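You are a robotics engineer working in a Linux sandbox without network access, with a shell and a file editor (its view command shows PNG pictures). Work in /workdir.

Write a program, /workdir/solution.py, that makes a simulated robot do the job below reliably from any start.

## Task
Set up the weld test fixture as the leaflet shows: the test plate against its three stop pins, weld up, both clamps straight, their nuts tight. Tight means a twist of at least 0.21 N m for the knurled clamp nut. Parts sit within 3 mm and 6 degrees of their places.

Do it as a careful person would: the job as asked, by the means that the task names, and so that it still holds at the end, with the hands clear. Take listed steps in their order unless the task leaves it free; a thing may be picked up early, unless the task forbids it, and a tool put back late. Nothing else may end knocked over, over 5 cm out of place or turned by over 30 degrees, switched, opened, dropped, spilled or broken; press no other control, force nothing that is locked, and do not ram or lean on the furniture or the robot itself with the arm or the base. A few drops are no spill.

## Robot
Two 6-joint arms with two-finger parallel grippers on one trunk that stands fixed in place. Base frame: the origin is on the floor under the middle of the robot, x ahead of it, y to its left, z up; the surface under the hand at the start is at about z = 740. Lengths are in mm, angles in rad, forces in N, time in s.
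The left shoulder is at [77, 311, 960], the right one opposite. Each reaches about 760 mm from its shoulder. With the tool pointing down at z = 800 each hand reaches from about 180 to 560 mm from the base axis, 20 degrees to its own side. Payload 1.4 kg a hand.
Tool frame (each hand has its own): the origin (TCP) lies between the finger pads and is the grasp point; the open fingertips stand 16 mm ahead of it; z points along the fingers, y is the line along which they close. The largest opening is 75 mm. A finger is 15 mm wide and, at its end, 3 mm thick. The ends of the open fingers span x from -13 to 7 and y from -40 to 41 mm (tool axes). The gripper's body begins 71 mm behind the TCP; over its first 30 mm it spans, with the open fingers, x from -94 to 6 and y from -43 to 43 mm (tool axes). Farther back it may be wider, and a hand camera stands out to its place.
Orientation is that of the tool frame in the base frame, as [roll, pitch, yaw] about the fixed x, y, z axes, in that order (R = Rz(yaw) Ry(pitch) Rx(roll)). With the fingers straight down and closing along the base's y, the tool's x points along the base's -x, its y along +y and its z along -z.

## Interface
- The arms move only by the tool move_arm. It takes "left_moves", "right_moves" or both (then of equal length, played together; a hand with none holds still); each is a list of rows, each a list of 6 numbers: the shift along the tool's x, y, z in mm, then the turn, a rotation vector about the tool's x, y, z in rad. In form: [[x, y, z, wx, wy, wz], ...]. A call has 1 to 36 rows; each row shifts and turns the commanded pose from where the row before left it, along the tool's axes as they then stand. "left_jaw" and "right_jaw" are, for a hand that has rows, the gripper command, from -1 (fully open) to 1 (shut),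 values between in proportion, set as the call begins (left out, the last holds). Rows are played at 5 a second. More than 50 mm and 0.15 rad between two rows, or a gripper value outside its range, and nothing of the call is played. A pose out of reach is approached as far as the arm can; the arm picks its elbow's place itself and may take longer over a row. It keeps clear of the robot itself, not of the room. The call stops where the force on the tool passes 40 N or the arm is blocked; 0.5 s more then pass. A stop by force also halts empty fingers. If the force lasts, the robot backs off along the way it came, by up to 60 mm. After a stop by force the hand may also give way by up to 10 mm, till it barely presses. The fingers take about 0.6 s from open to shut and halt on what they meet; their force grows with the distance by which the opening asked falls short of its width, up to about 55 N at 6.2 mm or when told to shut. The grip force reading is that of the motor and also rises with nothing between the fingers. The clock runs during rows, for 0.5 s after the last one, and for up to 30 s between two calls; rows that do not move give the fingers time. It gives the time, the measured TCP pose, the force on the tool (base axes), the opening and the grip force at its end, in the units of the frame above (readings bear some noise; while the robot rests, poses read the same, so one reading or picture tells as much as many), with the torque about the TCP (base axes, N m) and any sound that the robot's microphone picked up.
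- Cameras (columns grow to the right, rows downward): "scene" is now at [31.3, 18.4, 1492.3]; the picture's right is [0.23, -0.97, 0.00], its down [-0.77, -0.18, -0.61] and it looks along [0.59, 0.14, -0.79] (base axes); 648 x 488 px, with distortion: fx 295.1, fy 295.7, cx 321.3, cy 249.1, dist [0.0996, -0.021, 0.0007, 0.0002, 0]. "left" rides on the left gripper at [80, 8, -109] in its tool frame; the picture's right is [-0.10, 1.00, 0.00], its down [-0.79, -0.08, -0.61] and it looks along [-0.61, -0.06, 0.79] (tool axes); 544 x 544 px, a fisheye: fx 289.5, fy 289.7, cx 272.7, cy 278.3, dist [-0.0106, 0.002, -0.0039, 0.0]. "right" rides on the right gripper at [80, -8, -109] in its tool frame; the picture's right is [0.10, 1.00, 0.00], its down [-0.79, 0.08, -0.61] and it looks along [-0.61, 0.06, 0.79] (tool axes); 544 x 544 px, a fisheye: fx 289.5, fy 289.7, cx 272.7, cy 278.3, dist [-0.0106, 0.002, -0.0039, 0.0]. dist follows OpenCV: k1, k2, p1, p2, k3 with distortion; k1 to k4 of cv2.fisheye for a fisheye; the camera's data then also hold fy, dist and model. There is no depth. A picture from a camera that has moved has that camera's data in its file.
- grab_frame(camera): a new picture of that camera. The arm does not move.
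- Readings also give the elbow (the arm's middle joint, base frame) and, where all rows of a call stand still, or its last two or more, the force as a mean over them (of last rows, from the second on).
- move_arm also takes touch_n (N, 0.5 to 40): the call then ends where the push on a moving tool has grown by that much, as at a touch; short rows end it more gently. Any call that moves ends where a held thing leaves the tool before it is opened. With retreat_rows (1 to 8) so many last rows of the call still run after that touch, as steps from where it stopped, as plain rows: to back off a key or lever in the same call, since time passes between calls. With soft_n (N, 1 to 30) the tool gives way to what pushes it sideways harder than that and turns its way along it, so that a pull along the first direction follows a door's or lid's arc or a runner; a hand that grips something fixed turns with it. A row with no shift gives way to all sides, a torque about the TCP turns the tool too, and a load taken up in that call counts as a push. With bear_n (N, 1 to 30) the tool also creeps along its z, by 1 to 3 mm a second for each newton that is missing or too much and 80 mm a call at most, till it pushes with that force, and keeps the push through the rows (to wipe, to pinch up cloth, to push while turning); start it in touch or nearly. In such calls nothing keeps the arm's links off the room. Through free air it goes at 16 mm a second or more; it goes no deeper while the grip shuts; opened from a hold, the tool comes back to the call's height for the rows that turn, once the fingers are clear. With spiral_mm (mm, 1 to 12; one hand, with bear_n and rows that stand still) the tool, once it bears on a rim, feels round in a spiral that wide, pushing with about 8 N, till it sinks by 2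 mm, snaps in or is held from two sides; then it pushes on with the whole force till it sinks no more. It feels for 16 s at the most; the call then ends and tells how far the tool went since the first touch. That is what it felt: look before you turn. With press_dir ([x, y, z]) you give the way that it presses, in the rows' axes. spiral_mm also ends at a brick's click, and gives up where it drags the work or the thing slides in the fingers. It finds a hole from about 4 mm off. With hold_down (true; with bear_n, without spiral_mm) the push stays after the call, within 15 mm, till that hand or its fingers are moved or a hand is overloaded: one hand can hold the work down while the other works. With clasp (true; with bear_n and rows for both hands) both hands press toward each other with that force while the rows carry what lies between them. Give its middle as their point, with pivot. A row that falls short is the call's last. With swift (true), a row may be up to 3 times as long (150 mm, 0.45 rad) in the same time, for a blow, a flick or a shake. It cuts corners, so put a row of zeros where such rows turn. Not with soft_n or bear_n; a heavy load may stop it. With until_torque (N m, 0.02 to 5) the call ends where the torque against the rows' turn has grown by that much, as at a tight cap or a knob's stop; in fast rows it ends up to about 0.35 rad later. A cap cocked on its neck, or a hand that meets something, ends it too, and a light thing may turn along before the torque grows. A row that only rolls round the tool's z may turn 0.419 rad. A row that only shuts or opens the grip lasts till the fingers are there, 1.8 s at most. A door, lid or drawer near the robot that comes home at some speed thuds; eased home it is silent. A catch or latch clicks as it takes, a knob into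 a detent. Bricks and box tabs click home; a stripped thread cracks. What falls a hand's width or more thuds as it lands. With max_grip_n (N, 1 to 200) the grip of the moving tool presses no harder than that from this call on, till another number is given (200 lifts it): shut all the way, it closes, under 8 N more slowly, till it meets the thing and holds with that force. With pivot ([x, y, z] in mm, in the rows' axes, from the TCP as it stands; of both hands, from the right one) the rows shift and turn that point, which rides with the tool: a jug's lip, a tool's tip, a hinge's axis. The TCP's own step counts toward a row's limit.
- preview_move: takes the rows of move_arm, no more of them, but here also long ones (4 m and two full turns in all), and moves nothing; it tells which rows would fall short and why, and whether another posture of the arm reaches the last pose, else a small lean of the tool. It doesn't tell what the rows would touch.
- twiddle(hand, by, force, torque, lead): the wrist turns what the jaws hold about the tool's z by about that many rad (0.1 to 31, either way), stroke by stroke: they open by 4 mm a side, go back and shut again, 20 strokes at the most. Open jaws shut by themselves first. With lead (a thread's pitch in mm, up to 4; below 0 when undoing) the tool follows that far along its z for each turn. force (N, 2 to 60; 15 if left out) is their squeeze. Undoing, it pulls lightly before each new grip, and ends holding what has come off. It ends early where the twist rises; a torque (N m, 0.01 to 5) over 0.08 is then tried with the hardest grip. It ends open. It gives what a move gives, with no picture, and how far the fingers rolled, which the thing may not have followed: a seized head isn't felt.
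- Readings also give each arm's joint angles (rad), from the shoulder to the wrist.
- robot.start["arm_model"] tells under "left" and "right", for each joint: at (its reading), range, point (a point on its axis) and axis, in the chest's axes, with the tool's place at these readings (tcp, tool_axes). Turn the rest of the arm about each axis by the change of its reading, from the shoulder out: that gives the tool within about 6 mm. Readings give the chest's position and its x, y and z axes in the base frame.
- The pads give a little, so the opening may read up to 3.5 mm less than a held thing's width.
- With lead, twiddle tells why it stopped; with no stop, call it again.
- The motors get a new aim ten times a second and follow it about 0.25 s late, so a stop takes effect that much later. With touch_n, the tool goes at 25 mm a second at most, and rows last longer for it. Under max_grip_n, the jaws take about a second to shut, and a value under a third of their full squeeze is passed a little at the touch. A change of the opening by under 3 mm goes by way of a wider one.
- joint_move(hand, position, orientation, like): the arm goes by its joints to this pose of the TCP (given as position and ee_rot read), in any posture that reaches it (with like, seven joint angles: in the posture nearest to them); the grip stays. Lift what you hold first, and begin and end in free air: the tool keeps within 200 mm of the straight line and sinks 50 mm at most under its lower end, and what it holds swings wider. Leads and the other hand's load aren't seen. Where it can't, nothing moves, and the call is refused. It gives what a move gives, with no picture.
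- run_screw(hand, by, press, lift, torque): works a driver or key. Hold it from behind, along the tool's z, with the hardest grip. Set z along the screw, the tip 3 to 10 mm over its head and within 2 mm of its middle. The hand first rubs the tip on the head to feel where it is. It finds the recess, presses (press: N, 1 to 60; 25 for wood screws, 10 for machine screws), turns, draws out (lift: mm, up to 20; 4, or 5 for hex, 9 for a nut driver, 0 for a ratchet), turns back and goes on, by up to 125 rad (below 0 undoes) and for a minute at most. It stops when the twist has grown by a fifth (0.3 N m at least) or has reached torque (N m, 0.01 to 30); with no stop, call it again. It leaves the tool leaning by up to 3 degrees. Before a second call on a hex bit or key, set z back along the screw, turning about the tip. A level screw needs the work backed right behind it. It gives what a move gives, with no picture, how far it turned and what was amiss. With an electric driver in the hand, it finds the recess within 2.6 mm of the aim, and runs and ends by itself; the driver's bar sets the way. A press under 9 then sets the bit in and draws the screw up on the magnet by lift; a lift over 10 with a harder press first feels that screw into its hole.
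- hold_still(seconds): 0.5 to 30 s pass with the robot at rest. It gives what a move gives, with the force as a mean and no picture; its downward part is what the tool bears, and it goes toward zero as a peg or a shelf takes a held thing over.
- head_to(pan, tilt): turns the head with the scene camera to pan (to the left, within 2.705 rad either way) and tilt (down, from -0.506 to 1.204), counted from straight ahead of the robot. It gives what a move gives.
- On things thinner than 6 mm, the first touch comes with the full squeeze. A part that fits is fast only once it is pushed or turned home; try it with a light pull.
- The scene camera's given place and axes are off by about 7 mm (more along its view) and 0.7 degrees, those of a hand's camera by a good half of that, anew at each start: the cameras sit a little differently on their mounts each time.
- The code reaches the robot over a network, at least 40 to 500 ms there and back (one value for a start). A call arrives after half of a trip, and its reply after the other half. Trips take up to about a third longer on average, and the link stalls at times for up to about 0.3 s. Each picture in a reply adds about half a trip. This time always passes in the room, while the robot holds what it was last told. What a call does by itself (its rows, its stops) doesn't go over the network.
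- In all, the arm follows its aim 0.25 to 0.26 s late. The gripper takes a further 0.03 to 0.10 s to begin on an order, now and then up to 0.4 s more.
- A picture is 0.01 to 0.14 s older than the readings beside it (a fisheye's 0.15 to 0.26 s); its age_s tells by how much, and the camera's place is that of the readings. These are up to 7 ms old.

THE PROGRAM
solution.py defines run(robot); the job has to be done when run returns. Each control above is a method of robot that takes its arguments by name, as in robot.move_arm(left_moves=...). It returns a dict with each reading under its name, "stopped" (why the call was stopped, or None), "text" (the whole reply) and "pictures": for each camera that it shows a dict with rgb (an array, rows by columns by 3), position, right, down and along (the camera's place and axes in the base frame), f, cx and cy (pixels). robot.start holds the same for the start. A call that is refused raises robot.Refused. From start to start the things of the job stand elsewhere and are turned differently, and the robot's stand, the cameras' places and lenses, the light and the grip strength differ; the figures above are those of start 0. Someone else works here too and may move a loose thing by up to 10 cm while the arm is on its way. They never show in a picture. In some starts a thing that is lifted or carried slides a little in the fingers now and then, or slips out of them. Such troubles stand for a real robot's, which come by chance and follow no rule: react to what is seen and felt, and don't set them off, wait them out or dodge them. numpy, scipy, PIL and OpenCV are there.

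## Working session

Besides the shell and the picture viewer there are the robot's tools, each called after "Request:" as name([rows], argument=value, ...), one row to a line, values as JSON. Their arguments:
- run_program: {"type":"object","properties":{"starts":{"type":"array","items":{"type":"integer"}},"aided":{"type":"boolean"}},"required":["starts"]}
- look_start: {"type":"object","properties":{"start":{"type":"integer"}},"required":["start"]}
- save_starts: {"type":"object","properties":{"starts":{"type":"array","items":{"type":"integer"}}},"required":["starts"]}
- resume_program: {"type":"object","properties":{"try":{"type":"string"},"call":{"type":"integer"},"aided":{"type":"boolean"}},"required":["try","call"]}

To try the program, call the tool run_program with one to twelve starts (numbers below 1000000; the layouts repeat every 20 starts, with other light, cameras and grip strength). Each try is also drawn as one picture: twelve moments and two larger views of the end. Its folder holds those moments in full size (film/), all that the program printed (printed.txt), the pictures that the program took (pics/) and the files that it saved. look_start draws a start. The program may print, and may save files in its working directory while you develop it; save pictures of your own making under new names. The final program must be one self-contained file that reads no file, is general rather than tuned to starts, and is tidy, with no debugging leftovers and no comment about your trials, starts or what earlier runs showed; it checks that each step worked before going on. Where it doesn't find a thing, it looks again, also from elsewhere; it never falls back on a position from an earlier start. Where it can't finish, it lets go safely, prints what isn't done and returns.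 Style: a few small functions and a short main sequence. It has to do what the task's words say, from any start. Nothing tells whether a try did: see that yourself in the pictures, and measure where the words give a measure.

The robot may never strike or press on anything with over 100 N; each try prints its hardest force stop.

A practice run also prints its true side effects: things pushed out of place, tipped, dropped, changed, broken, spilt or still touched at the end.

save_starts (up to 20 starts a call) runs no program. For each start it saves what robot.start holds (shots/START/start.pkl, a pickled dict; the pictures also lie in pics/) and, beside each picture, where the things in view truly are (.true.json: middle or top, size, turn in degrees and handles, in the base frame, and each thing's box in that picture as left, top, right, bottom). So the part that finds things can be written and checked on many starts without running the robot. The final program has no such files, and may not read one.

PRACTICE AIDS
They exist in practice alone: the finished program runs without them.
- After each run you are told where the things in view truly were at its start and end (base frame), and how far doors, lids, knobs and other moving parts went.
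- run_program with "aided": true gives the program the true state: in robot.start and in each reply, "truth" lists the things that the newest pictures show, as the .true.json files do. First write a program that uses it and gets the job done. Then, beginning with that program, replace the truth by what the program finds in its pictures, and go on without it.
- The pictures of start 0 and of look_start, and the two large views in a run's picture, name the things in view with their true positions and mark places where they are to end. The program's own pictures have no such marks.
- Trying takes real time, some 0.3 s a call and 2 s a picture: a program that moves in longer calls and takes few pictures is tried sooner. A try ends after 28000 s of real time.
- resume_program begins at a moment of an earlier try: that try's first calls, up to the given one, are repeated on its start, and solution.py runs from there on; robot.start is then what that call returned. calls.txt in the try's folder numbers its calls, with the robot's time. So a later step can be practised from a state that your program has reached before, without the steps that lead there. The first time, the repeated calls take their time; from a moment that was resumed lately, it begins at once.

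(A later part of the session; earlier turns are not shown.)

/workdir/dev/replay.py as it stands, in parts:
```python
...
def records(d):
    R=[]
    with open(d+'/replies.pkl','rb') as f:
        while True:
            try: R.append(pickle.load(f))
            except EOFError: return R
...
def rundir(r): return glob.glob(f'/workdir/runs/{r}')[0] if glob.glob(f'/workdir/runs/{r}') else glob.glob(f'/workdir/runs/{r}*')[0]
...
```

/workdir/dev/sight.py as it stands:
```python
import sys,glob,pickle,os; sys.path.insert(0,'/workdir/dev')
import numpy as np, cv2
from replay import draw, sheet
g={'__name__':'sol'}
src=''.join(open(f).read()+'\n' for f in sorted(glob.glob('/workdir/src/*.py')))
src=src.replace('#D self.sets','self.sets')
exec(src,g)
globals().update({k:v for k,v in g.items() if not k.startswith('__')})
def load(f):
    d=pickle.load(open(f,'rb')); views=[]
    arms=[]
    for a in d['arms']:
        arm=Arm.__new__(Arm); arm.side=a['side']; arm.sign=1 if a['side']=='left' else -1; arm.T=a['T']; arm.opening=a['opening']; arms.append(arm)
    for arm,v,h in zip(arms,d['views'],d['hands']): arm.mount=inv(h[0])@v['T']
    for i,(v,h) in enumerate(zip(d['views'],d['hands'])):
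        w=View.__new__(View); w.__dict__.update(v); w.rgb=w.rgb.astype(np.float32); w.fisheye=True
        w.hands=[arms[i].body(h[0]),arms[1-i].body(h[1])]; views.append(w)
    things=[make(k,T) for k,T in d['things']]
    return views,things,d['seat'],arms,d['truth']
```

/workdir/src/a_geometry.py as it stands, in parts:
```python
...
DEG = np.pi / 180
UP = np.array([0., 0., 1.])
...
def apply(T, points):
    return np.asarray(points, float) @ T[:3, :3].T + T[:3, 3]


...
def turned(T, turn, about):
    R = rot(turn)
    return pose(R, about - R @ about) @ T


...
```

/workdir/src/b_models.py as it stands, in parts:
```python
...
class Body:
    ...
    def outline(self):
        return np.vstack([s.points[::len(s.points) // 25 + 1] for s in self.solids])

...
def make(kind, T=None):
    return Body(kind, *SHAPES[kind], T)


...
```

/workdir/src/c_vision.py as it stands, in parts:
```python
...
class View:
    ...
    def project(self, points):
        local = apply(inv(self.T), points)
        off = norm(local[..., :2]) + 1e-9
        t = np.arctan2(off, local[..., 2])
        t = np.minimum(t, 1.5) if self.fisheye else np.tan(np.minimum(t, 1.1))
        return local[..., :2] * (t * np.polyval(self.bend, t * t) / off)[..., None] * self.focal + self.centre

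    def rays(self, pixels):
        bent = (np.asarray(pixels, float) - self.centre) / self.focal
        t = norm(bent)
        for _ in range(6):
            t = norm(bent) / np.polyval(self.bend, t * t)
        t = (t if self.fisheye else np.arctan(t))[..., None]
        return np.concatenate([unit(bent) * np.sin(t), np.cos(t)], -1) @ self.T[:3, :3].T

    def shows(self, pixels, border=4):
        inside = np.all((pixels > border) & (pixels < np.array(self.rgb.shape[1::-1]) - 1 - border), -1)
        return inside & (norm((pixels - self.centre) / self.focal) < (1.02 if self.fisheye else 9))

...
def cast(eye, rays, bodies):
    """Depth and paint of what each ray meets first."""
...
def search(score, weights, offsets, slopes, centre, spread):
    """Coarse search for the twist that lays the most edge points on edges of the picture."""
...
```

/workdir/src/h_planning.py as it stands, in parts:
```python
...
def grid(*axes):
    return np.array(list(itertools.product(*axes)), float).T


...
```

```bash
cd /workdir && export OMP_NUM_THREADS=1 OPENBLAS_NUM_THREADS=1 && sed -n 1,102p src/a_geometry.py | grep -A4 -E "^def (grid|turned|best_of|shifted|nudged)"; sed -n 95,128p src/b_models.py; grep -n -A6 "^def make" src/b_models.py; cat > tmp/s3.py <<'EOF'
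import sys,re,time; sys.path.insert(0,'dev')
from sight import *
def yellow_cover(view, scene, poses):
    """For each pose of the shield, by how much the yellow outweighs other colours within its outline."""
    shields = [make("shield", T) for T in poses]
    corners = view.project(np.vstack([apply(b.T, b.solids[0].corners) for b in shields])).astype(int)
    pixels = grid(*map(range, corners.min(0), corners.max(0) + 1, (1, 3))).T.astype(int)
    pixels = pixels[view.shows(pixels)]
    rays, (red, green, blue) = view.rays(pixels), view.rgb[pixels[:, 1], pixels[:, 0]].T
    yellow, depth = np.clip(6 * (np.minimum(red, green) - blue) / (red + 15) - 1.8, -1, 1), cast(view.eye, rays, scene + view.hands)[0]
    return np.array([yellow @ (cast(view.eye, rays, [shield])[0] < depth) for shield in shields])
out=[]
for f in sorted(glob.glob('tmp/sight/%s*.pkl'%sys.argv[1])):
    views,things,seat,arms,truth=load(f); name=os.path.basename(f)[:-4]; run,n=name.rsplit('_',1)
    log=open('runs/%s/log.txt'%run).read()
    m=re.search(r'\n%d +ends \[[^]]*\] \[([^]]*)\]'%int(n),log); m2=re.search(r'\n%d +leans .*/(.*)\'\]'%int(n),log)
    if not m or not m2: continue
    leans=np.arange(-8,8.1,.2)*DEG; poses=[turned(seat,seat[:3,0]*l,seat[:3,3]+6*UP) for l in leans]
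    t=time.time(); c=[yellow_cover(v,things,poses) for v in views]; t=time.time()-t
    print(name[-9:],'f%5s c%5s'%(m[1].split()[4],m2[1]),'L%5.1f R%5.1f both%5.1f'%tuple(leans[x.argmax()]/DEG for x in (*c,sum(c))),'o%.0f'%arms[1].opening,*[x.get('tilt') for x in truth],flush=True)
print(t)
EOF
(timeout 570 python3 tmp/s3.py 023 > tmp/s2a.out 2>&1 &); timeout 570 python3 tmp/s3.py 024 > tmp/s2b.out 2>&1; sleep 5; cat tmp/s2a.out tmp/s2b.out | paste - - 
```

```text
def best_of(candidates):
    """The candidate whose first entry is the greatest."""
    return max(candidates, key=lambda candidate: candidate[0])


--
def shifted(T, shift):
    return pose(T[..., :3, :3], T[..., :3, 3] + shift)


def turned(T, turn, about):
    R = rot(turn)
    return pose(R, about - R @ about) @ T


def nudged(T, twist):
    """T shifted and turned along its own axes."""
    return T @ pose(rot(twist[3:]), twist[:3])


    film = prism(outline, z - .02, z + .02, paint)
    film.sharp[:] = False
    return film


class Body:
    """A thing made of solids and patches, with its pose T in the base frame."""

    def __init__(self, kind, solids, patches=(), T=None):
        self.kind, self.solids, self.patches, self.T = kind, list(solids), list(patches), T
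        self.holder = None  # the rack or stand that it sits in
        self.last_rest = None  # where it was picked up

    @property
    def middle(self):
        return apply(self.T, self.solids[0].middle)

    def outline(self):
        return np.vstack([s.points[::len(s.points) // 25 + 1] for s in self.solids])

    def edges(self, eye):
        local = apply(inv(self.T), eye)
        points, directions = zip(*(s.edges(local) for s in self.solids + self.patches))
        return apply(self.T, np.vstack(points)), np.vstack(directions) @ self.T[:3, :3].T


def gap(points, things):
    return min(solid.distance(apply(inv(body.T), points)).min() for body in things for solid in body.solids)


BENCH_Z = 740.
BLOCK = 22.  # height of the fixture's base and of both racks; their frames lie in their top faces
SHANK = 12.
PEGS = ("button", "pin", "post")
165:def make(kind, T=None):
166-    return Body(kind, *SHAPES[kind], T)
167-
168-
169-FINGER = [(15.4, -3.6, 0., 2.65), (-1.1, -19.1, 0., 5.7), (-30., -51.7, 2.85, 19.7), (-56., -85., 3., 34.)]
170-PINCH = np.array([5., 0., 14.])  # between the finger corners that lie lowest when the tool leans forward
171-
rt20_0105 f -4.1 c -2.1 L -2.0 R -2.8 both -2.8 o15 2	rt20_0107 f -1.8 c -2.4 L -3.6 R -2.8 both -2.8 o15 2
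rt20_0112 f  0.4 c  0.4 L -1.4 R  0.2 both  0.4 o15 0	rt20_0118 f -5.8 c -6.1 L -5.6 R -5.8 both -5.6 o34 5
rt20_0127 f -0.4 c -0.2 L -1.6 R -0.2 both -0.2 o15 0	rt20_0132 f -0.3 c  0.0 L -2.4 R -0.2 both  0.2 o15 0
rt20_0137 f  0.7 c  1.4 L -1.2 R  0.8 both  0.8 o15 1	rt20_0143 f  1.4 c  1.0 L  0.4 R  0.6 both  0.6 o34 1
rt26_0107 f  5.6 c -3.4 L -3.8 R -3.4 both -3.4 o9 3	rt26_0109 f   5. c -3.4 L -3.6 R -3.6 both -3.6 o9 3
rt26_0114 f   1. c  0.2 L  0.6 R -0.2 both -0.2 o9 0	rt26_0120 f -0.8 c  0.4 L  0.4 R  0.2 both  0.2 o29 0
rt33_0117 f -1.6 c  0.4 L -1.0 R  0.0 both  0.0 o12 0	rt33_0119 f -0.3 c  0.5 L -0.8 R  0.0 both  0.0 o12 0
rt33_0124 f -5.6 c -5.5 L -6.2 R -5.8 both -5.8 o31 5	rt33_0132 f  0.7 c  0.8 L -1.4 R  0.2 both  0.2 o12 0
rt33_0137 f -0.6 c  0.5 L -1.2 R -0.4 both -0.6 o31 0	rt60_0127 f  0.2 c  1.6 L  0.2 R  1.4 both  1.4 o16 1
rt60_0129 f  0.5 c  1.5 L  0.0 R  1.4 both  1.4 o16 1	rt60_0135 f  0.5 c  1.3 L  0.2 R  1.0 both  1.0 o35 1
rt64_0120 f -3.1 c -3.1 L -2.8 R -2.6 both -2.8 o9 3	rt64_0122 f -2.5 c -3.2 L -3.4 R -2.6 both -2.6 o9 3
rt64_0127 f -0.2 c -0.4 L -2.2 R  0.2 both  0.2 o9 0	rt64_0132 f  0.8 c  0.2 L -1.6 R  0.8 both  0.8 o9 1
rt64_0138 f -5.2 c -5.0 L -5.6 R -5.4 both -5.6 o29 5	rt64_0147 f -3.4 c -3.7 L -3.4 R -3.2 both -3.2 o9 3
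rt64_0152 f  2.1 c  1.4 L  1.4 R  1.2 both  1.2 o9 1	rt64_0158 f  1.3 c  1.1 L  1.4 R  1.4 both  1.4 o29 1
rt69_0120 f -1.2 c -1.3 L -2.0 R -1.6 both -1.6 o12 1	rt69_0122 f -1.3 c -1.2 L -2.2 R -1.6 both -1.6 o12 1
rt69_0127 f -1.6 c  0.1 L -0.6 R -0.4 both -0.6 o12 0	rt69_0132 f  0.8 c  1.1 L -0.4 R  0.4 both  0.4 o12 1
rt69_0138 f -5.6 c -5.5 L -5.0 R -5.8 both -5.8 o31 5	rt69_0148 f -1.9 c -2.2 L -2.6 R -2.6 both -2.6 o12 2
rt69_0153 f  0.5 c  0.9 L  1.2 R  0.6 both  0.6 o12 1	rt69_0159 f  0.8 c  1.3 L  1.4 R  0.8 both  0.8 o31 1
rt79_0128 f   1. c  0.9 L -1.8 R  0.0 both -0.6 o11 0	rt79_0130 f   1. c  1.0 L -1.8 R -0.2 both -0.4 o11 0
rt79_0136 f -5.9 c -5.8 L -5.8 R -6.0 both -6.0 o30 5	rt79_0145 f  2.9 c  2.8 L  0.6 R  2.0 both  2.0 o11 2
rt79_0150 f  1.9 c  1.6 L -1.8 R  1.0 both  0.6 o11 1	rt79_0156 f  -5. c -4.8 L -5.6 R -5.2 both -5.2 o30 4
rt79_0165 f  2.3 c  2.4 L  0.2 R  1.6 both  1.4 o11 2	rt79_0171 f  2.3 c  2.3 L  0.2 R  1.8 both  1.6 o30 2
rt90_0132 f -5.6 c -4.7 L -5.6 R -4.4 both -4.4 o9 5	rt90_0134 f -5.6 c -4.6 L -5.6 R -4.4 both -4.4 o9 5
rt90_0139 f -2.2 c -2.2 L -3.2 R -1.6 both -1.6 o9 2	rt90_0144 f  0.7 c  0.9 L -0.2 R  1.2 both  1.2 o9 1
rt90_0150 f  2.2 c  1.9 L  0.4 R  1.6 both  1.6 o29 1	rt92_0129 f -1.9 c -1.0 L -1.8 R -1.4 both -1.4 o9 1
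rt92_0131 f -2.8 c -1.0 L -2.0 R -1.2 both -1.2 o9 1	rt92_0136 f  0.9 c  1.2 L -0.2 R  0.8 both  0.8 o9 1
rt92_0142 f  1.1 c  1.7 L  0.6 R  1.4 both  1.4 o28 1	rt93_0109 f -0.1 c -0.3 L -1.0 R -0.6 both -0.6 o12 0
rt93_0111 f -0.2 c -0.2 L -1.4 R -0.6 both -0.4 o12 0	rt93_0116 f -2.1 c  0.3 L -0.6 R -0.6 both -0.6 o12 0
rt93_0122 f  0.6 c  0.5 L  0.2 R -0.4 both -0.4 o32 0	0.3266284465789795
t100_1173 f  1.7 c  3.3 L  0.0 R  2.6 both  2.6 o15	t100_1175 f   2. c  3.3 L -0.2 R  2.6 both  2.4 o15
t100_1180 f  0.3 c  1.5 L -1.2 R  1.4 both  1.0 o15	t100_1186 f  -0. c  0.4 L -0.8 R  0.2 both  0.2 o35
t101_1162 f -5.5 c -5.0 L -5.6 R -4.0 both -5.4 o10	t101_1164 f -5.4 c -5.3 L -5.6 R -4.0 both -4.8 o10
t101_1168 f -2.1 c -2.8 L -3.4 R -1.0 both -1.8 o10	t101_1172 f  0.6 c -0.0 L -0.6 R  1.6 both  1.0 o10
t101_1176 f  0.9 c  0.1 L -0.2 R  2.2 both  1.6 o10	t101_1180 f  1.7 c  0.9 L  0.2 R  2.6 both  1.8 o10
t101_1186 f  1.5 c  0.8 L  0.4 R  1.8 both  1.4 o30	t102_0876 f -1.9 c -6.4 L -2.8 R -2.0 both -2.0 o9
t102_0884 f -5.4 c -5.3 L -5.2 R -5.2 both -5.2 o29	t102_0894 f  1.8 c  1.2 L  0.0 R  1.4 both  1.0 o9
t102_0900 f  1.9 c  1.6 L  0.4 R  1.6 both  1.2 o29	t103_0870 f  1.1 c -4.6 L  0.8 R  0.8 both  0.8 o9
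t103_0872 f  0.9 c -4.5 L  0.0 R  0.8 both  0.8 o9	t103_0877 f  2.7 c -3.3 L  3.0 R  2.4 both  2.6 o9
t103_0882 f  4.2 c -1.6 L  3.4 R  4.2 both  4.2 o9	t103_0887 f  4.8 c -0.7 L  3.8 R  5.4 both  5.4 o9
t103_0892 f  5.6 c -0.7 L  4.0 R  5.6 both  5.6 o9	t103_0897 f  5.3 c -1.0 L  4.6 R  5.0 both  4.8 o9
t103_0901 f  1.2 c -1.8 L  0.6 R  6.2 both  5.8 o9	t103_0905 f  5.9 c -5.2 L -2.4 R  4.2 both  0.6 o9
t103_0909 f  6.3 c -8.6 L -6.6 R  5.4 both -3.6 o9	t103_0939 f   4. c  1.5 L  1.2 R  3.2 both  1.2 o74
t104_0895 f  6.7 c -4.6 L -1.4 R  0.0 both -0.2 o9	t104_0897 f  5.8 c -4.7 L -1.4 R  0.0 both  0.0 o9
t104_0902 f  1.2 c -3.0 L -0.4 R  1.8 both  1.8 o9	t104_0907 f  4.4 c -0.7 L  1.0 R  3.8 both  3.8 o9
t104_0912 f   5. c -0.0 L  1.6 R  4.8 both  4.8 o9	t104_0917 f  5.5 c -0.2 L  1.6 R  5.0 both  4.8 o9
t104_0922 f  5.5 c -0.0 L  1.6 R  5.0 both  5.0 o9	t104_0927 f  4.9 c -0.2 L  1.6 R  4.8 both  4.8 o9
t104_0932 f  5.3 c -0.1 L  2.2 R  4.8 both  4.8 o9	t104_0937 f  5.5 c  0.4 L  2.4 R  5.2 both  5.2 o9
t104_0943 f   5. c -0.5 L  2.8 R  5.0 both  4.8 o29	t105_1206 f -4.5 c -4.2 L -4.0 R -3.8 both -3.8 o9
t105_1208 f -4.2 c -4.0 L -4.2 R -3.8 both -4.2 o9	t105_1213 f -2.8 c -2.8 L -1.8 R -2.2 both -2.4 o9
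t105_1218 f  0.9 c  1.7 L  0.2 R  1.0 both  1.0 o9	t105_1224 f  1.1 c  1.8 L  1.2 R  1.2 both  1.2 o28
t106_0859 f -1.5 c -1.1 L -2.4 R -1.6 both -1.6 o9	t106_0861 f -1.1 c -1.0 L -2.8 R -1.6 both -1.6 o9
t106_0866 f   0. c  0.5 L  0.0 R  0.0 both  0.0 o9	t106_0872 f  0.5 c  0.8 L  0.2 R  0.2 both  0.2 o28
t107_1006 f -0.1 c  0.5 L -1.8 R -0.2 both -0.2 o9	t107_1008 f -0.1 c  0.4 L -2.0 R -0.2 both -0.2 o9
t107_1014 f  0.1 c  1.0 L -1.8 R  0.6 both  0.4 o28	t108_0853 f  -2. c -2.1 L -2.6 R -2.2 both -2.2 o9
t108_0855 f -1.9 c -1.8 L -2.6 R -2.2 both -2.2 o9	t108_0859 f  0.5 c  0.6 L -0.6 R  0.2 both  0.2 o9
t108_0864 f  0.3 c  0.7 L -0.2 R  0.2 both  0.0 o28	t109_0980 f -2.6 c -2.6 L -5.0 R -2.6 both -2.6 o11
t109_0982 f -2.3 c -2.4 L -4.6 R -2.6 both -2.6 o11	t109_0986 f  0.2 c  0.9 L -2.6 R  0.4 both  0.2 o11
t109_0991 f -5.9 c -5.6 L -6.8 R -5.2 both -5.4 o30	t109_1000 f -1.2 c -1.3 L -4.8 R -1.4 both -1.6 o11
t109_1004 f  1.1 c  1.2 L -3.0 R  0.8 both  0.6 o11	t109_1009 f -5.2 c -5.5 L -8.0 R -5.2 both -5.6 o30
t109_1017 f  0.4 c -0.1 L -4.2 R  0.6 both  0.2 o11	t109_1022 f  0.2 c  0.1 L -3.6 R  0.4 both  0.0 o11
t109_1026 f  1.4 c  1.3 L -2.0 R  1.4 both  1.2 o11	t109_1031 f  1.6 c  1.6 L -2.0 R  1.8 both  1.6 o30
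t110_0916 f  0.2 c  0.6 L -1.2 R  0.6 both  0.4 o9	t110_0918 f  0.6 c  0.4 L -1.2 R  0.6 both  0.4 o9
t110_0923 f -5.7 c -6.0 L -6.2 R -5.4 both -5.4 o28	t110_0931 f  4.1 c  3.1 L  2.0 R  4.4 both  4.0 o9
t110_0935 f  1.8 c  1.7 L  0.2 R  2.2 both  1.8 o9	t110_0940 f  5.3 c  4.9 L  3.2 R  5.0 both  4.8 o28
t110_0949 f  3.3 c  2.3 L  1.6 R  3.4 both  3.2 o9	t110_0953 f  3.6 c  2.9 L  1.6 R  3.4 both  3.2 o9
t110_0957 f -0.4 c -0.8 L -2.0 R -1.0 both -1.2 o9	t110_0962 f  3.2 c  1.9 L  1.4 R  3.0 both  2.6 o9
t110_0968 f  3.5 c  3.1 L  1.6 R  3.2 both  3.0 o28	t110_0976 f   3. c  2.2 L  1.0 R  2.6 both  2.4 o8
t110_0980 f  1.8 c  1.6 L  0.4 R  2.2 both  1.6 o8	t110_0985 f  4.9 c  4.4 L  2.8 R  4.6 both  4.6 o28
t110_0993 f   4. c  2.5 L  2.0 R  3.6 both  3.4 o10	t110_0997 f  2.8 c  1.9 L  0.6 R  2.0 both  1.8 o10
t110_1001 f  1.1 c  0.6 L -1.0 R  0.6 both  0.4 o10	t110_1006 f  5.5 c  4.9 L  3.2 R  5.0 both  4.8 o30
t110_1015 f  3.8 c  2.2 L  1.4 R  3.4 both  3.2 o9	t110_1019 f  1.8 c  1.2 L -0.2 R  1.6 both  0.8 o9
t110_1023 f  1.1 c  0.3 L -1.0 R  0.6 both  0.4 o9	t110_1029 f  5.4 c  5.1 L  3.2 R  5.0 both  4.6 o28
t110_1037 f  3.2 c  2.8 L  1.2 R  3.0 both  2.8 o8	t110_1041 f  0.5 c  0.1 L -1.0 R  0.6 both -0.2 o8
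t110_1046 f  5.4 c  5.0 L  3.2 R  4.8 both  4.8 o28	t110_1054 f  3.4 c  2.1 L  1.2 R  3.2 both  2.8 o8
t110_1058 f   1. c  0.4 L -1.0 R  0.8 both  0.4 o8	t110_1063 f  5.5 c  5.0 L  3.2 R  5.0 both  4.8 o28
t110_1071 f  3.6 c  2.8 L  1.6 R  3.4 both  3.2 o9	t110_1076 f -0.4 c -1.1 L -1.8 R -1.2 both -1.2 o9
t110_1081 f -0.2 c -0.6 L -2.2 R -0.8 both -0.8 o28	t111_0893 f -0.2 c  0.4 L  0.4 R  0.4 both  0.4 o9
t111_0895 f -0.2 c  0.5 L  1.4 R  0.2 both  0.2 o9	t111_0901 f  0.2 c  0.5 L  0.2 R  0.4 both  0.4 o29
0.27560949325561523	
```

```bash
cd /workdir && export OMP_NUM_THREADS=1 OPENBLAS_NUM_THREADS=1 && grep -E "^(31[5-9]|32[0-9]|33[0-4]) " runs/024_start104/log.txt | cut -c1-170; cat > tmp/s4.py <<'EOF'
import sys; sys.path.insert(0,'dev')
from replay import *
R=records(rundir(sys.argv[1])); s=sys.argv[4]
for i in range(int(sys.argv[2]),int(sys.argv[3])+1):
    n,k,r=R[i]
    if n=='move_arm': print(i,len(k.get(s+'_moves',[])),np.round(np.sum(k.get(s+'_moves',[[0]]),0),2),r[s+'_position'],r[s+'_ft_force'],r[s+'_ft_torque'],r[s+'_joint angles'],r[s+'_grip_width'],bool(r['stopped']))
print([j['range'] for j in R[0][2]['arm_model'][s]['joints']] if 'joints' in R[0][2]['arm_model'][s] else R[0][2]['arm_model'][s].keys())
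EOF
python3 tmp/s4.py 024_start104 318 335 left; rm -f tmp/a.png; python3 dev/pics.py 024_start104:321 024_start104:324 024_start104:333; cat src/h_planning.py | sed -n 1,75p
```

```text
315   look right 0.85/263 [-0.1  0.1 -0.   0.   0.   0. ]
315   refit post 0.78/66 [ 0.7 -0.8  0.2  0.  -0.   0. ] [557.8 112.9 762.2]
315   RESULT post [ 0.7 -0.8  0.2  0.  -0.   0. ]
315 CHECKPOINT post
315 STEP plate [ 0.  0. 14.]
315   dislodge square inf rough 2.4 left [680 298 746] h-50 t48 63.278250708916744
316   travel left [675.9 303.7 824.6] top 858 merit 4.0
316   travel right [ 260. -460.  990.] top 990 merit 4.0
321   look left 0.65/90 [-3.3 -0.3  0.3  0.1 -0.  -0.3]
321   refit plate 0.92/123 [ 3.8  0.4 -0.3  0.   0.  -0.6] [684.2 298.7 739.7]
321   travel left [679.8 304.2 776.7] top 825 merit 4.0
324   look left 0.51/56 [-0.3 -0.   0.3  0.  -0.  -0. ]
324   refit plate 0.60/72 [ 3.7 -0.   0.1 -0.   0.   0.1] [687.9 298.7 739.7]
326   at grasp [-0.2  0.1 -0.2  0.1 -0.4  0. ] [-8.  -0.5  2. ]
327   closed [ 1.8  1.1  0.2  0.3 -0.5  0.1] [-14.1  -1.2   0.6] 49.6
328 STOPPED stopped in row 6 (left hand): the force on the tool passed its limit at 40 N (the readings are from after the stop); the commanded pose is now the measured on
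330 STOPPED stopped in row 5 (left hand): the force on the tool passed its limit at 40 N (the readings are from after the stop); the commanded pose is now the measured on
330 TROUBLE the plate is caught ['do_step', 'set_plate', 'bring', 'dislodge', 'lift']
332 STOPPED stopped in row 3 (left hand): the force on the tool passed its limit at 40 N (the readings are from after the stop); the commanded pose is now the measured on
332   travel left [260. 460. 990.] top 990 merit 4.0
318 0 [0] [564.2, 105.4, 823.8] [-0.8, -0.2, -0.8] [0.02, 0.01, 0.0] [0.269, 0.717, 0.0, 1.689, -0.037, 1.112, -0.529] 63.8 False
319 15 [ 6.000e+01  2.122e+02 -4.860e+01 -4.000e-02  3.000e-02 -2.000e-02] [688.5, 294.6, 830.3] [-11.7, -2.2, 0.0] [0.02, -0.05, 0.01] [-0.11, 1.243, 0.0, 0.609, 0.698, 0.92, -0.852] 63.8 False
322 5 [33.7  1.3 35.9  0.  -0.   0. ] [696.8, 293.4, 782.1] [-4.9, 0.0, 1.4] [0.0, -0.08, 0.04] [-0.106, 1.372, 0.0, 0.546, 0.63, 0.92, -0.852] 63.8 False
325 6 [ 8.9  1.  10.7 -0.   0.  -0. ] [697.7, 293.2, 764.7] [9.0, 1.4, -1.9] [0.05, 0.1, 0.02] [-0.106, 1.421, 0.0, 0.513, 0.618, 0.916, -0.853] 63.8 False
326 1 [ 2.9 -0.5  2.5  0.   0.   0. ] [698.6, 293.3, 763.0] [-8.0, -0.5, 2.0] [0.01, -0.01, 0.0] [-0.106, 1.428, 0.0, 0.508, 0.611, 0.916, -0.853] 63.8 False
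327 3 [0. 0. 0. 0. 0. 0.] [700.6, 293.9, 763.5] [-14.1, -1.2, 0.6] [-0.12, -0.17, 0.02] [-0.106, 1.445, 0.0, 0.468, 0.63, 0.922, -0.853] 49.6 False
328 8 [-2.26e+01  4.80e+00 -2.00e+01 -1.00e-02 -0.00e+00  1.00e-02] [690.0, 294.8, 757.1] [13.6, 1.2, -9.0] [-0.06, -0.16, -0.06] [-0.106, 1.452, 0.0, 0.456, 0.693, 0.932, -0.864] 49.6 True
329 3 [0. 0. 0. 0. 0. 0.] [693.0, 295.2, 764.9] [8.9, 2.2, -1.8] [0.01, 0.08, -0.02] [-0.106, 1.429, 0.0, 0.478, 0.674, 0.93, -0.864] 58.6 False
330 6 [-3.15e+01  5.60e+00 -2.85e+01 -1.00e-02 -1.00e-02  1.00e-02] [691.3, 294.7, 784.5] [9.7, 1.6, -0.9] [0.0, 0.14, -0.01] [-0.106, 1.408, 0.0, 0.442, 0.742, 0.929, -0.866] 58.6 True
331 3 [0. 0. 0. 0. 0. 0.] [692.0, 294.9, 783.3] [6.6, 0.2, -1.2] [0.01, 0.03, 0.03] [-0.108, 1.408, 0.0, 0.447, 0.733, 0.929, -0.866] 67.6 False
332 6 [-24.2   2.3 -23.3  -0.   -0.    0. ] [686.5, 294.9, 780.0] [10.6, 0.7, -2.4] [0.03, 0.11, 0.02] [-0.108, 1.393, 0.0, 0.483, 0.735, 0.927, -0.869] 67.6 True
333 24 [ 329.    -31.2  -363.7    -0.37    0.8    -0.8 ] [271.7, 465.0, 989.0] [3.4, 0.8, 1.1] [0.03, 0.0, 0.04] [-0.55, 0.077, 0.0, 1.707, 1.314, 1.602, -0.6] 67.6 False
dict_keys(['at', 'range', 'point', 'axis', 'slides', 'tcp', 'tool_axes'])
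# ---------------------------------------------------------------- choosing grips

YAWS = np.array([flat(yaw=a * DEG) for a in range(-180, 180, 6)])
SETBACKS = dict(plate=(0, 10), clamp=(0, 16))
HARD = 30.  # effort from which a pose counts as out of reach


def pinching(point, heading, tilt):
    """Tool poses that pinch a point with the finger corners that lie lowest."""
    corner = np.multiply.outer(np.clip(1.4 + 6 * np.sin(tilt), -2, PINCH[0]), (1, 0, 0)) + PINCH * UP
    return aimed(point, heading, tilt) @ pose(p=-corner)


def grid(*axes):
    return np.array(list(itertools.product(*axes)), float).T


def holds(part):
    """Tool poses in the part's frame that grip it squarely, and how much each is disliked."""
    middle, headings = part.solids[0].middle[2], (0,) if part.kind in ROUND else (0, np.pi)
    setback, heading, pitch = grid(SETBACKS.get(part.kind, (0,)), headings, np.arange(-180, 180, 3) * DEG)
    height = middle - min(2, middle / 4) * np.sign(np.cos(pitch))
    return pinching(np.c_[-setback * np.cos(heading), 0 * height, height], heading, pitch), setback / 40


def effort(cell, arm, tools, opening, things):
    """How awkward each tool pose is, by the joints' limits and the room around the hand."""
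    shape, tools = tools.shape[:-2], tools.reshape(-1, 4, 4)
    q, spare = arm.calibration.joints_for(tools)
    spare = np.minimum(spare, arm.calibration.joints_for(raised(tools, 50))[1] + .05)
    cost = (np.maximum(.2 - spare, 0) / .13) ** 2 + .7 * q[:, 5] ** 2 + (np.arccos(-.999 * tools[:, 2, 2]) - .55) ** 2
    reached = (spare > -.06) & (tools[:, 2, 2] < -.1)
    for some in np.array_split(np.flatnonzero(reached), reached.sum() // 500 + 1) if reached.any() else ():
        room = cell.clearance(arm, tools[some], opening, things)
        cost[some] += np.maximum(-room.min(1), 0) ** 2 + .2 * np.exp(-np.maximum(room, 0) / 3).sum(1)
    return np.where(reached, cost, np.inf).reshape(shape)


def open_width(part):
    return WIDTH[part.kind] * 1.2 + 13


def resting(part, R):
    """The pose in which the part, turned by R, touches the plane z = 0."""
    return pose(R, -UP * (part.outline() @ R[2]).min())


def upright(part):
    return part.T[2, 2] > .7


def free_spot(things):
    return max(grid(range(300, 480, 20), range(-120, 121, 20), [BENCH_Z]).T,
               key=lambda p: min(gap(p + 5 * UP, things), 85) - .25 * norm(p[:2] - (400, 0)))


def stopovers(part, things):
    """Poses (rest by yaw) on a free spot of the bench where a part can be gripped anew by either hand."""
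    spot, quarters = free_spot(things), range(1 if upright(part) or part.kind not in ROUND else 4)
    return np.array([shifted(YAWS[::2] @ resting(part, rot((0, k * np.pi / 2, 0))), spot) for k in quarters])


def taking(cell, part, T):
    """The poses that look like T, and for each the effort of gripping the part there, by arm, pose and hold."""
    starts = np.array([S for S in T @ YAWS if abs(S[2, 1]) < .06] if part.kind in ROUND else [T])
    tools, own = holds(part)
    return starts, own + [effort(cell, arm, starts[:, None] @ tools, open_width(part), cell.without(part)) for arm in cell.arms]


def plan(cell, part, goals, dislike):
    """The next leg of the easiest way to one of the goals: arm, hold, first and last pose, and whether it is the last leg."""
    things, (tools, own), (starts, take) = cell.without(part), holds(part), taking(cell, part, part.T)

    def efforts(poses, opening):
        return np.array([effort(cell, arm, poses[:, None] @ tools, opening, things) for arm in cell.arms])
```

View /workdir/tmp/a.png

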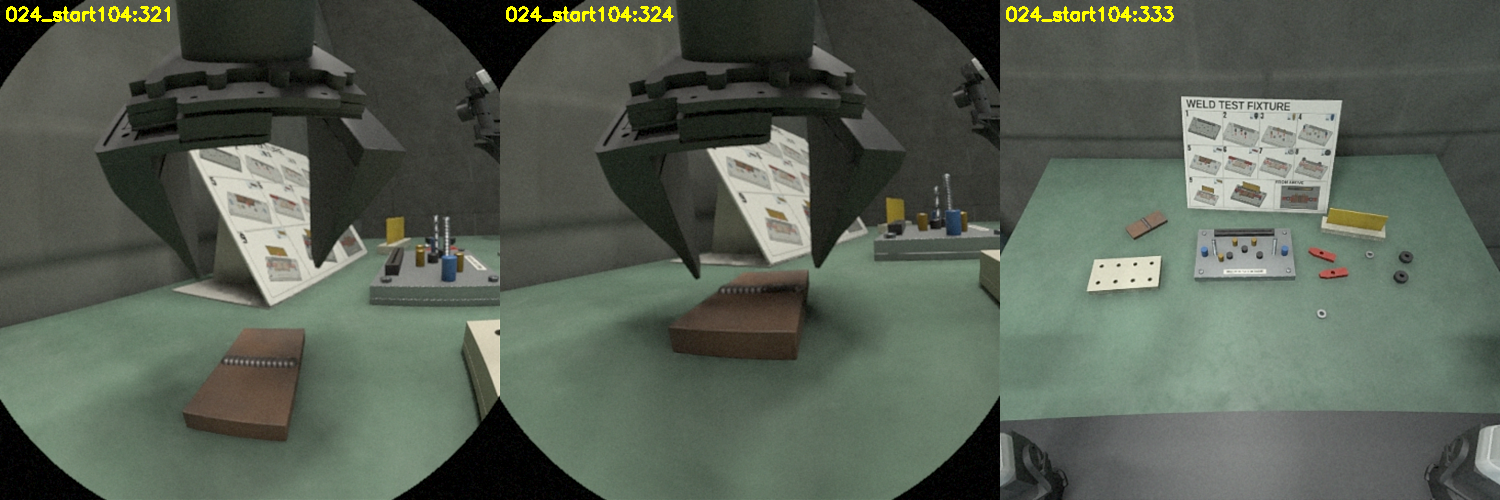

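```bash
cd /workdir && sed -n 1,98p src/d_arm.py; python3 - <<'EOF'
import sys; sys.path.insert(0,'dev')
from replay import *
R=records(rundir('024_start104')); m=R[0][2]['arm_model']['left']; print(m['range'])
print(R[328][2]['text'][:600])
EOF
```

```text
# ---------------------------------------------------------------- arm kinematics

JOINT_RANGE = np.array([(-2.58, 3.02), (-1.53, 2.05), (.24, 3.05), (-1.53, 1.53), (.04, 3.10), (-2.05, 2.05)])
UPPER_ARM, FOREARM, ELBOW_STRAIGHT, WRIST_LINK = 264., 252.2, .2402, 74.
WRIST_TO_TOOL = np.array([44., 0., 166.4])
FLIP = np.diag([-1., 1, -1])


def forward(q, sign):
    """Tool poses, and the places of elbow, wrist pitch joint, wrist and wrist motor, for joint angles."""
    q = np.moveaxis(np.asarray(q), -1, 0)
    out = np.stack([np.cos(q[0]), -sign * np.sin(q[0]), 0 * q[0]], -1)
    pitch = q[1] + q[2] + q[3]

    def link(length, angle):
        return length * (np.sin(angle)[..., None] * out + np.cos(angle)[..., None] * UP)

    elbow = (60, 300 * sign, 960) + 20 * out + link(UPPER_ARM, q[1])
    knuckle = elbow + link(FOREARM, q[1] + q[2] - ELBOW_STRAIGHT)
    wrist = knuckle + link(WRIST_LINK, pitch)
    R = (Rotation.from_euler("ZYX", np.stack([-sign * q[0], pitch - np.pi, sign * (q[4] - np.pi / 2)], -1))
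         * Rotation.from_rotvec(sign * q[5][..., None] * UP)).as_matrix() @ FLIP
    return pose(R, wrist + R @ WRIST_TO_TOOL), (elbow, knuckle, wrist, wrist + link(75, pitch - np.pi / 2))


def inverse(T, sign, offsets=0.):
    """Joint angles for tool poses, and how far (rad) they stay from limits and full stretch."""
    R = T[..., :3, :3]
    wrist = T[..., :3, 3] - R @ WRIST_TO_TOOL - (60, 300 * sign, 960)
    heading = np.arctan2(wrist[..., 1], wrist[..., 0])
    rest = (Rotation.from_rotvec(-heading[..., None] * UP) * Rotation.from_matrix(R @ FLIP)).as_matrix()
    pitch = np.arctan2(rest[..., 0, 2], rest[..., 2, 2]) + np.pi
    swing, roll = -np.arcsin(rest[..., 1, 2].clip(-1, 1)), np.arctan2(rest[..., 1, 0], rest[..., 1, 1])
    x, z = norm(wrist[..., :2]) - 20 - WRIST_LINK * np.sin(pitch), wrist[..., 2] - WRIST_LINK * np.cos(pitch)
    cosine = (x * x + z * z - UPPER_ARM ** 2 - FOREARM ** 2) / (2 * UPPER_ARM * FOREARM)
    bend = np.arccos(cosine.clip(-1, 1))
    lift = np.arctan2(x, z) - np.arctan2(FOREARM * np.sin(bend), UPPER_ARM + FOREARM * np.cos(bend))
    elbow = bend + ELBOW_STRAIGHT
    q = np.stack([-sign * heading, lift, elbow, pitch - lift - elbow, sign * swing + np.pi / 2, sign * roll], -1) - offsets
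    spare = np.minimum(q - JOINT_RANGE[:, 0], JOINT_RANGE[:, 1] - q) - (.1, .1, .3, .08, .15, .08)
    return q, spare.min(-1) - np.maximum(cosine - 1, 0) * 10


class Calibration:
    """Kalman filter for how the true tool pose differs from the one that the motors report.

    Its state holds joint offsets, shift and lean of the arm's base, sag under weight, a tool offset, a drift that
    fades as the arm moves, and for the first joint, which no weight preloads, the backlash and where it stands in it.
    """
    OFFSET, SHIFT, LEAN, SAG, TOOL, DRIFT = (slice(*ends) for ends in itertools.pairwise((0, 6, 9, 11, 16, 22, 28)))
    BACKLASH, SLACK = 28, 29
    DRIFT_SIZE = np.array([.7, .7, .7, .002, .002, .002])

    def __init__(self, sign):
        self.sign, self.state = sign, np.zeros(30)
        self.state[self.SAG], self.state[self.BACKLASH] = (-.003, -.003, -.003, -.008, -.002), .0025
        self.cov = np.diag(np.r_[.015, .015, .015, .05, .03, .02, 10, 10, 8, .008, .008, .001, .003, .003, .004, .001,
                                 2, 2, 2.5, [.006] * 3, self.DRIFT_SIZE, .0006, .002] ** 2)

    def joint_errors(self, q, state):
        heights = forward(q + np.eye(7, 6, -1) * 1e-3, self.sign)[0][:, 2] @ (-44, 0, -110, 1)
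        levers, sag = (heights[1:] - heights[0]) * 10, state[self.SAG]
        errors = state[self.OFFSET] + np.r_[state[self.SLACK], sag[:4] * levers[1:5], 0]
        errors[4] += sag[4] * np.tanh(levers[4] / .05)
        return errors

    def base(self, state):
        """The base's shift is counted so that joint offsets cancel in the middle of the workspace."""
        middle = np.array([.2, .6, 1.4, .9, 1.57, .2])
        read, true = forward([middle, middle + state[self.OFFSET]], self.sign)[0][:, :3, 3]
        return turned(pose(p=state[self.SHIFT] + read - true), np.r_[state[self.LEAN], 0], read)

    def true_pose(self, reading, change=0.):
        state, q = self.state + change, inverse(reading, self.sign)[0]
        T = forward(q + self.joint_errors(q + state[self.OFFSET], state), self.sign)[0]
        return nudged(self.base(state) @ T, state[self.TOOL] + state[self.DRIFT])

    def joints_for(self, T):
        bare = inv(self.base(self.state)) @ T @ inv(nudged(np.eye(4), self.state[self.TOOL] + self.state[self.DRIFT]))
        return inverse(bare, self.sign, self.state[self.OFFSET])

    def commands_for(self, start, poses):
        """Commands that take up the backlash where the first joint must turn, and else rest in its middle."""
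        commands, yaw = [], self.joints_for(start)[0][0]
        for q in self.joints_for(np.array(poses))[0]:
            way = np.sign(q[0] - yaw) * (abs(q[0] - yaw) > .0007)
            yaw, links = q[0] if way else yaw, q + self.state[self.OFFSET]
            motors = links - self.joint_errors(links, self.state)
            motors[0] = q[0] + way * self.state[self.BACKLASH]
            commands.append(forward(motors, self.sign)[0])
        return commands

    def moved(self, distance, yaw_steps):
        keep = np.exp(-.02 - distance / 100)
        change, noise = np.eye(30), np.zeros(30)
        change[self.DRIFT] *= keep
        noise[self.DRIFT] = self.DRIFT_SIZE * np.sqrt(1 - keep ** 2)
        slack, backlash = self.state[[self.SLACK, self.BACKLASH]]
[[-2.58309, 3.01942], [-1.53589, 2.05949], [0.0, 0.0], [0.03491, 3.05433], [-1.53589, 1.53589], [0.03491, 3.10669], [-2.05949, 2.05949]]
time: 486.5
left_position: [690.0, 294.8, 757.1]
left_ee_rot: [3.056, 0.808, 2.166]
left_ft_force: [13.6, 1.2, -9.0]
left_ft_torque: [-0.06, -0.16, -0.06]
left_grip_width: 49.6
left_grasp_force: 56.0
left_joint angles: [-0.106, 1.452, 0.0, 0.456, 0.693, 0.932, -0.864]
left_elbow: [341.1, 329.8, 991.1]
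right_position: [264.0, -461.6, 987.8]
right_ee_rot: [3.108, -0.014, 3.096]
right_ft_force: [-0.5, 0.5, -0.2]
right_ft_torque: [0.02, 0.0, -0.05]
right_grip_width: 75.1
right_grasp_force: 0.1
right_joint angles: [-0.595, 0.122, 0.0, 1.667, 1.382, 1.55, -0.55]
right_elbow: [103.0, -329.1, 1222.1]
```

```bash
cd /workdir && grep -l "is caught" runs/0{1,2}*/log.txt; grep -c "force on the tool" runs/02[014]*/log.txt | grep -v ":0"; python3 - <<'EOF'
import sys,glob; sys.path.insert(0,'dev')
from replay import *
import re
for d in sorted(glob.glob('runs/02[14]*')):
    R=records(d); log=open(d+'/log.txt').read(); steps=[(int(a),b) for a,b in re.findall(r'(\d+) STEP (\w+)',log)]
    best={}
    for i,(n,k,r) in enumerate(R):
        if n=='move_arm' and isinstance(r,dict):
            st=[b for a,b in steps if a<=i][-1:] or ['survey']
            e=min(r['left_joint angles'][3],r['right_joint angles'][3]); best[st[0]]=min(best.get(st[0],9),e)
    print(d[5:],{k:v for k,v in best.items() if v<.68})
EOF
```

```text
runs/024_start104/log.txt
runs/020_start67/log.txt:1
runs/020_start79/log.txt:2
runs/021_start88/log.txt:5
runs/024_start103/log.txt:5
runs/024_start104/log.txt:3
021_start82 {'button': 0.675, 'pin': 0.578, 'post': 0.578, 'plate': 0.532, 'clamp': 0.559, 'nut': 0.648}
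021_start87 {'button': 0.552, 'pin': 0.55, 'post': 0.654, 'plate': 0.675, 'clamp': 0.651, 'nut': 0.642}
021_start88 {'plate': 0.653, 'clamp': 0.588, 'nut': 0.621, 'shield': 0.621}
021_start90 {'plate': 0.565, 'shield': 0.597}
021_start91 {'button': 0.625, 'pin': 0.609, 'post': 0.623, 'plate': 0.649, 'clamp': 0.677, 'nut': 0.62, 'shield': 0.56}
021_start92 {'pin': 0.583, 'post': 0.648, 'plate': 0.597, 'clamp': 0.621, 'washer': 0.646, 'nut': 0.651}
021_start93 {'clamp': 0.665, 'nut': 0.656, 'shield': 0.49}
021_start94 {'pin': 0.588, 'plate': 0.262, 'clamp': 0.646, 'nut': 0.618, 'shield': 0.592}
021_start95 {'button': 0.656, 'post': 0.611, 'plate': 0.625, 'clamp': 0.632, 'shield': 0.508}
021_start97 {'pin': 0.679, 'plate': 0.588, 'clamp': 0.613, 'nut': 0.663}
021_start98 {'pin': 0.672, 'clamp': 0.628, 'nut': 0.593, 'shield': 0.599}
021_start99 {'plate': 0.611, 'clamp': 0.318, 'nut': 0.59, 'shield': 0.295}
024_start100 {'pin': 0.607, 'post': 0.585, 'plate': 0.611, 'clamp': 0.508, 'washer': 0.616, 'nut': 0.597, 'shield': 0.609}
024_start101 {'plate': 0.663, 'clamp': 0.581, 'washer': 0.602, 'shield': 0.559}
024_start102 {'button': 0.625, 'pin': 0.609, 'post': 0.637, 'plate': 0.571, 'clamp': 0.653, 'nut': 0.663, 'shield': 0.576}
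024_start103 {'plate': 0.661, 'clamp': 0.679, 'washer': 0.663, 'nut': 0.623, 'shield': 0.389}
024_start104 {'pin': 0.663, 'post': 0.627, 'plate': 0.442, 'clamp': 0.614, 'shield': 0.586}
024_start105 {'button': 0.606, 'pin': 0.599, 'post': 0.267, 'plate': 0.471, 'clamp': 0.646, 'nut': 0.562}
024_start106 {'pin': 0.639, 'post': 0.639, 'shield': 0.569}
024_start107 {'post': 0.478, 'plate': 0.654, 'clamp': 0.663, 'nut': 0.637, 'shield': 0.642}
024_start108 {'plate': 0.67, 'nut': 0.628, 'shield': 0.532}
024_start109 {'button': 0.674, 'plate': 0.646, 'clamp': 0.635, 'washer': 0.67, 'nut': 0.606, 'shield': 0.604}
024_start110 {'post': 0.312, 'plate': 0.497, 'clamp': 0.607, 'shield': 0.534}
024_start111 {'pin': 0.606, 'post': 0.595, 'plate': 0.639, 'shield': 0.543}
```

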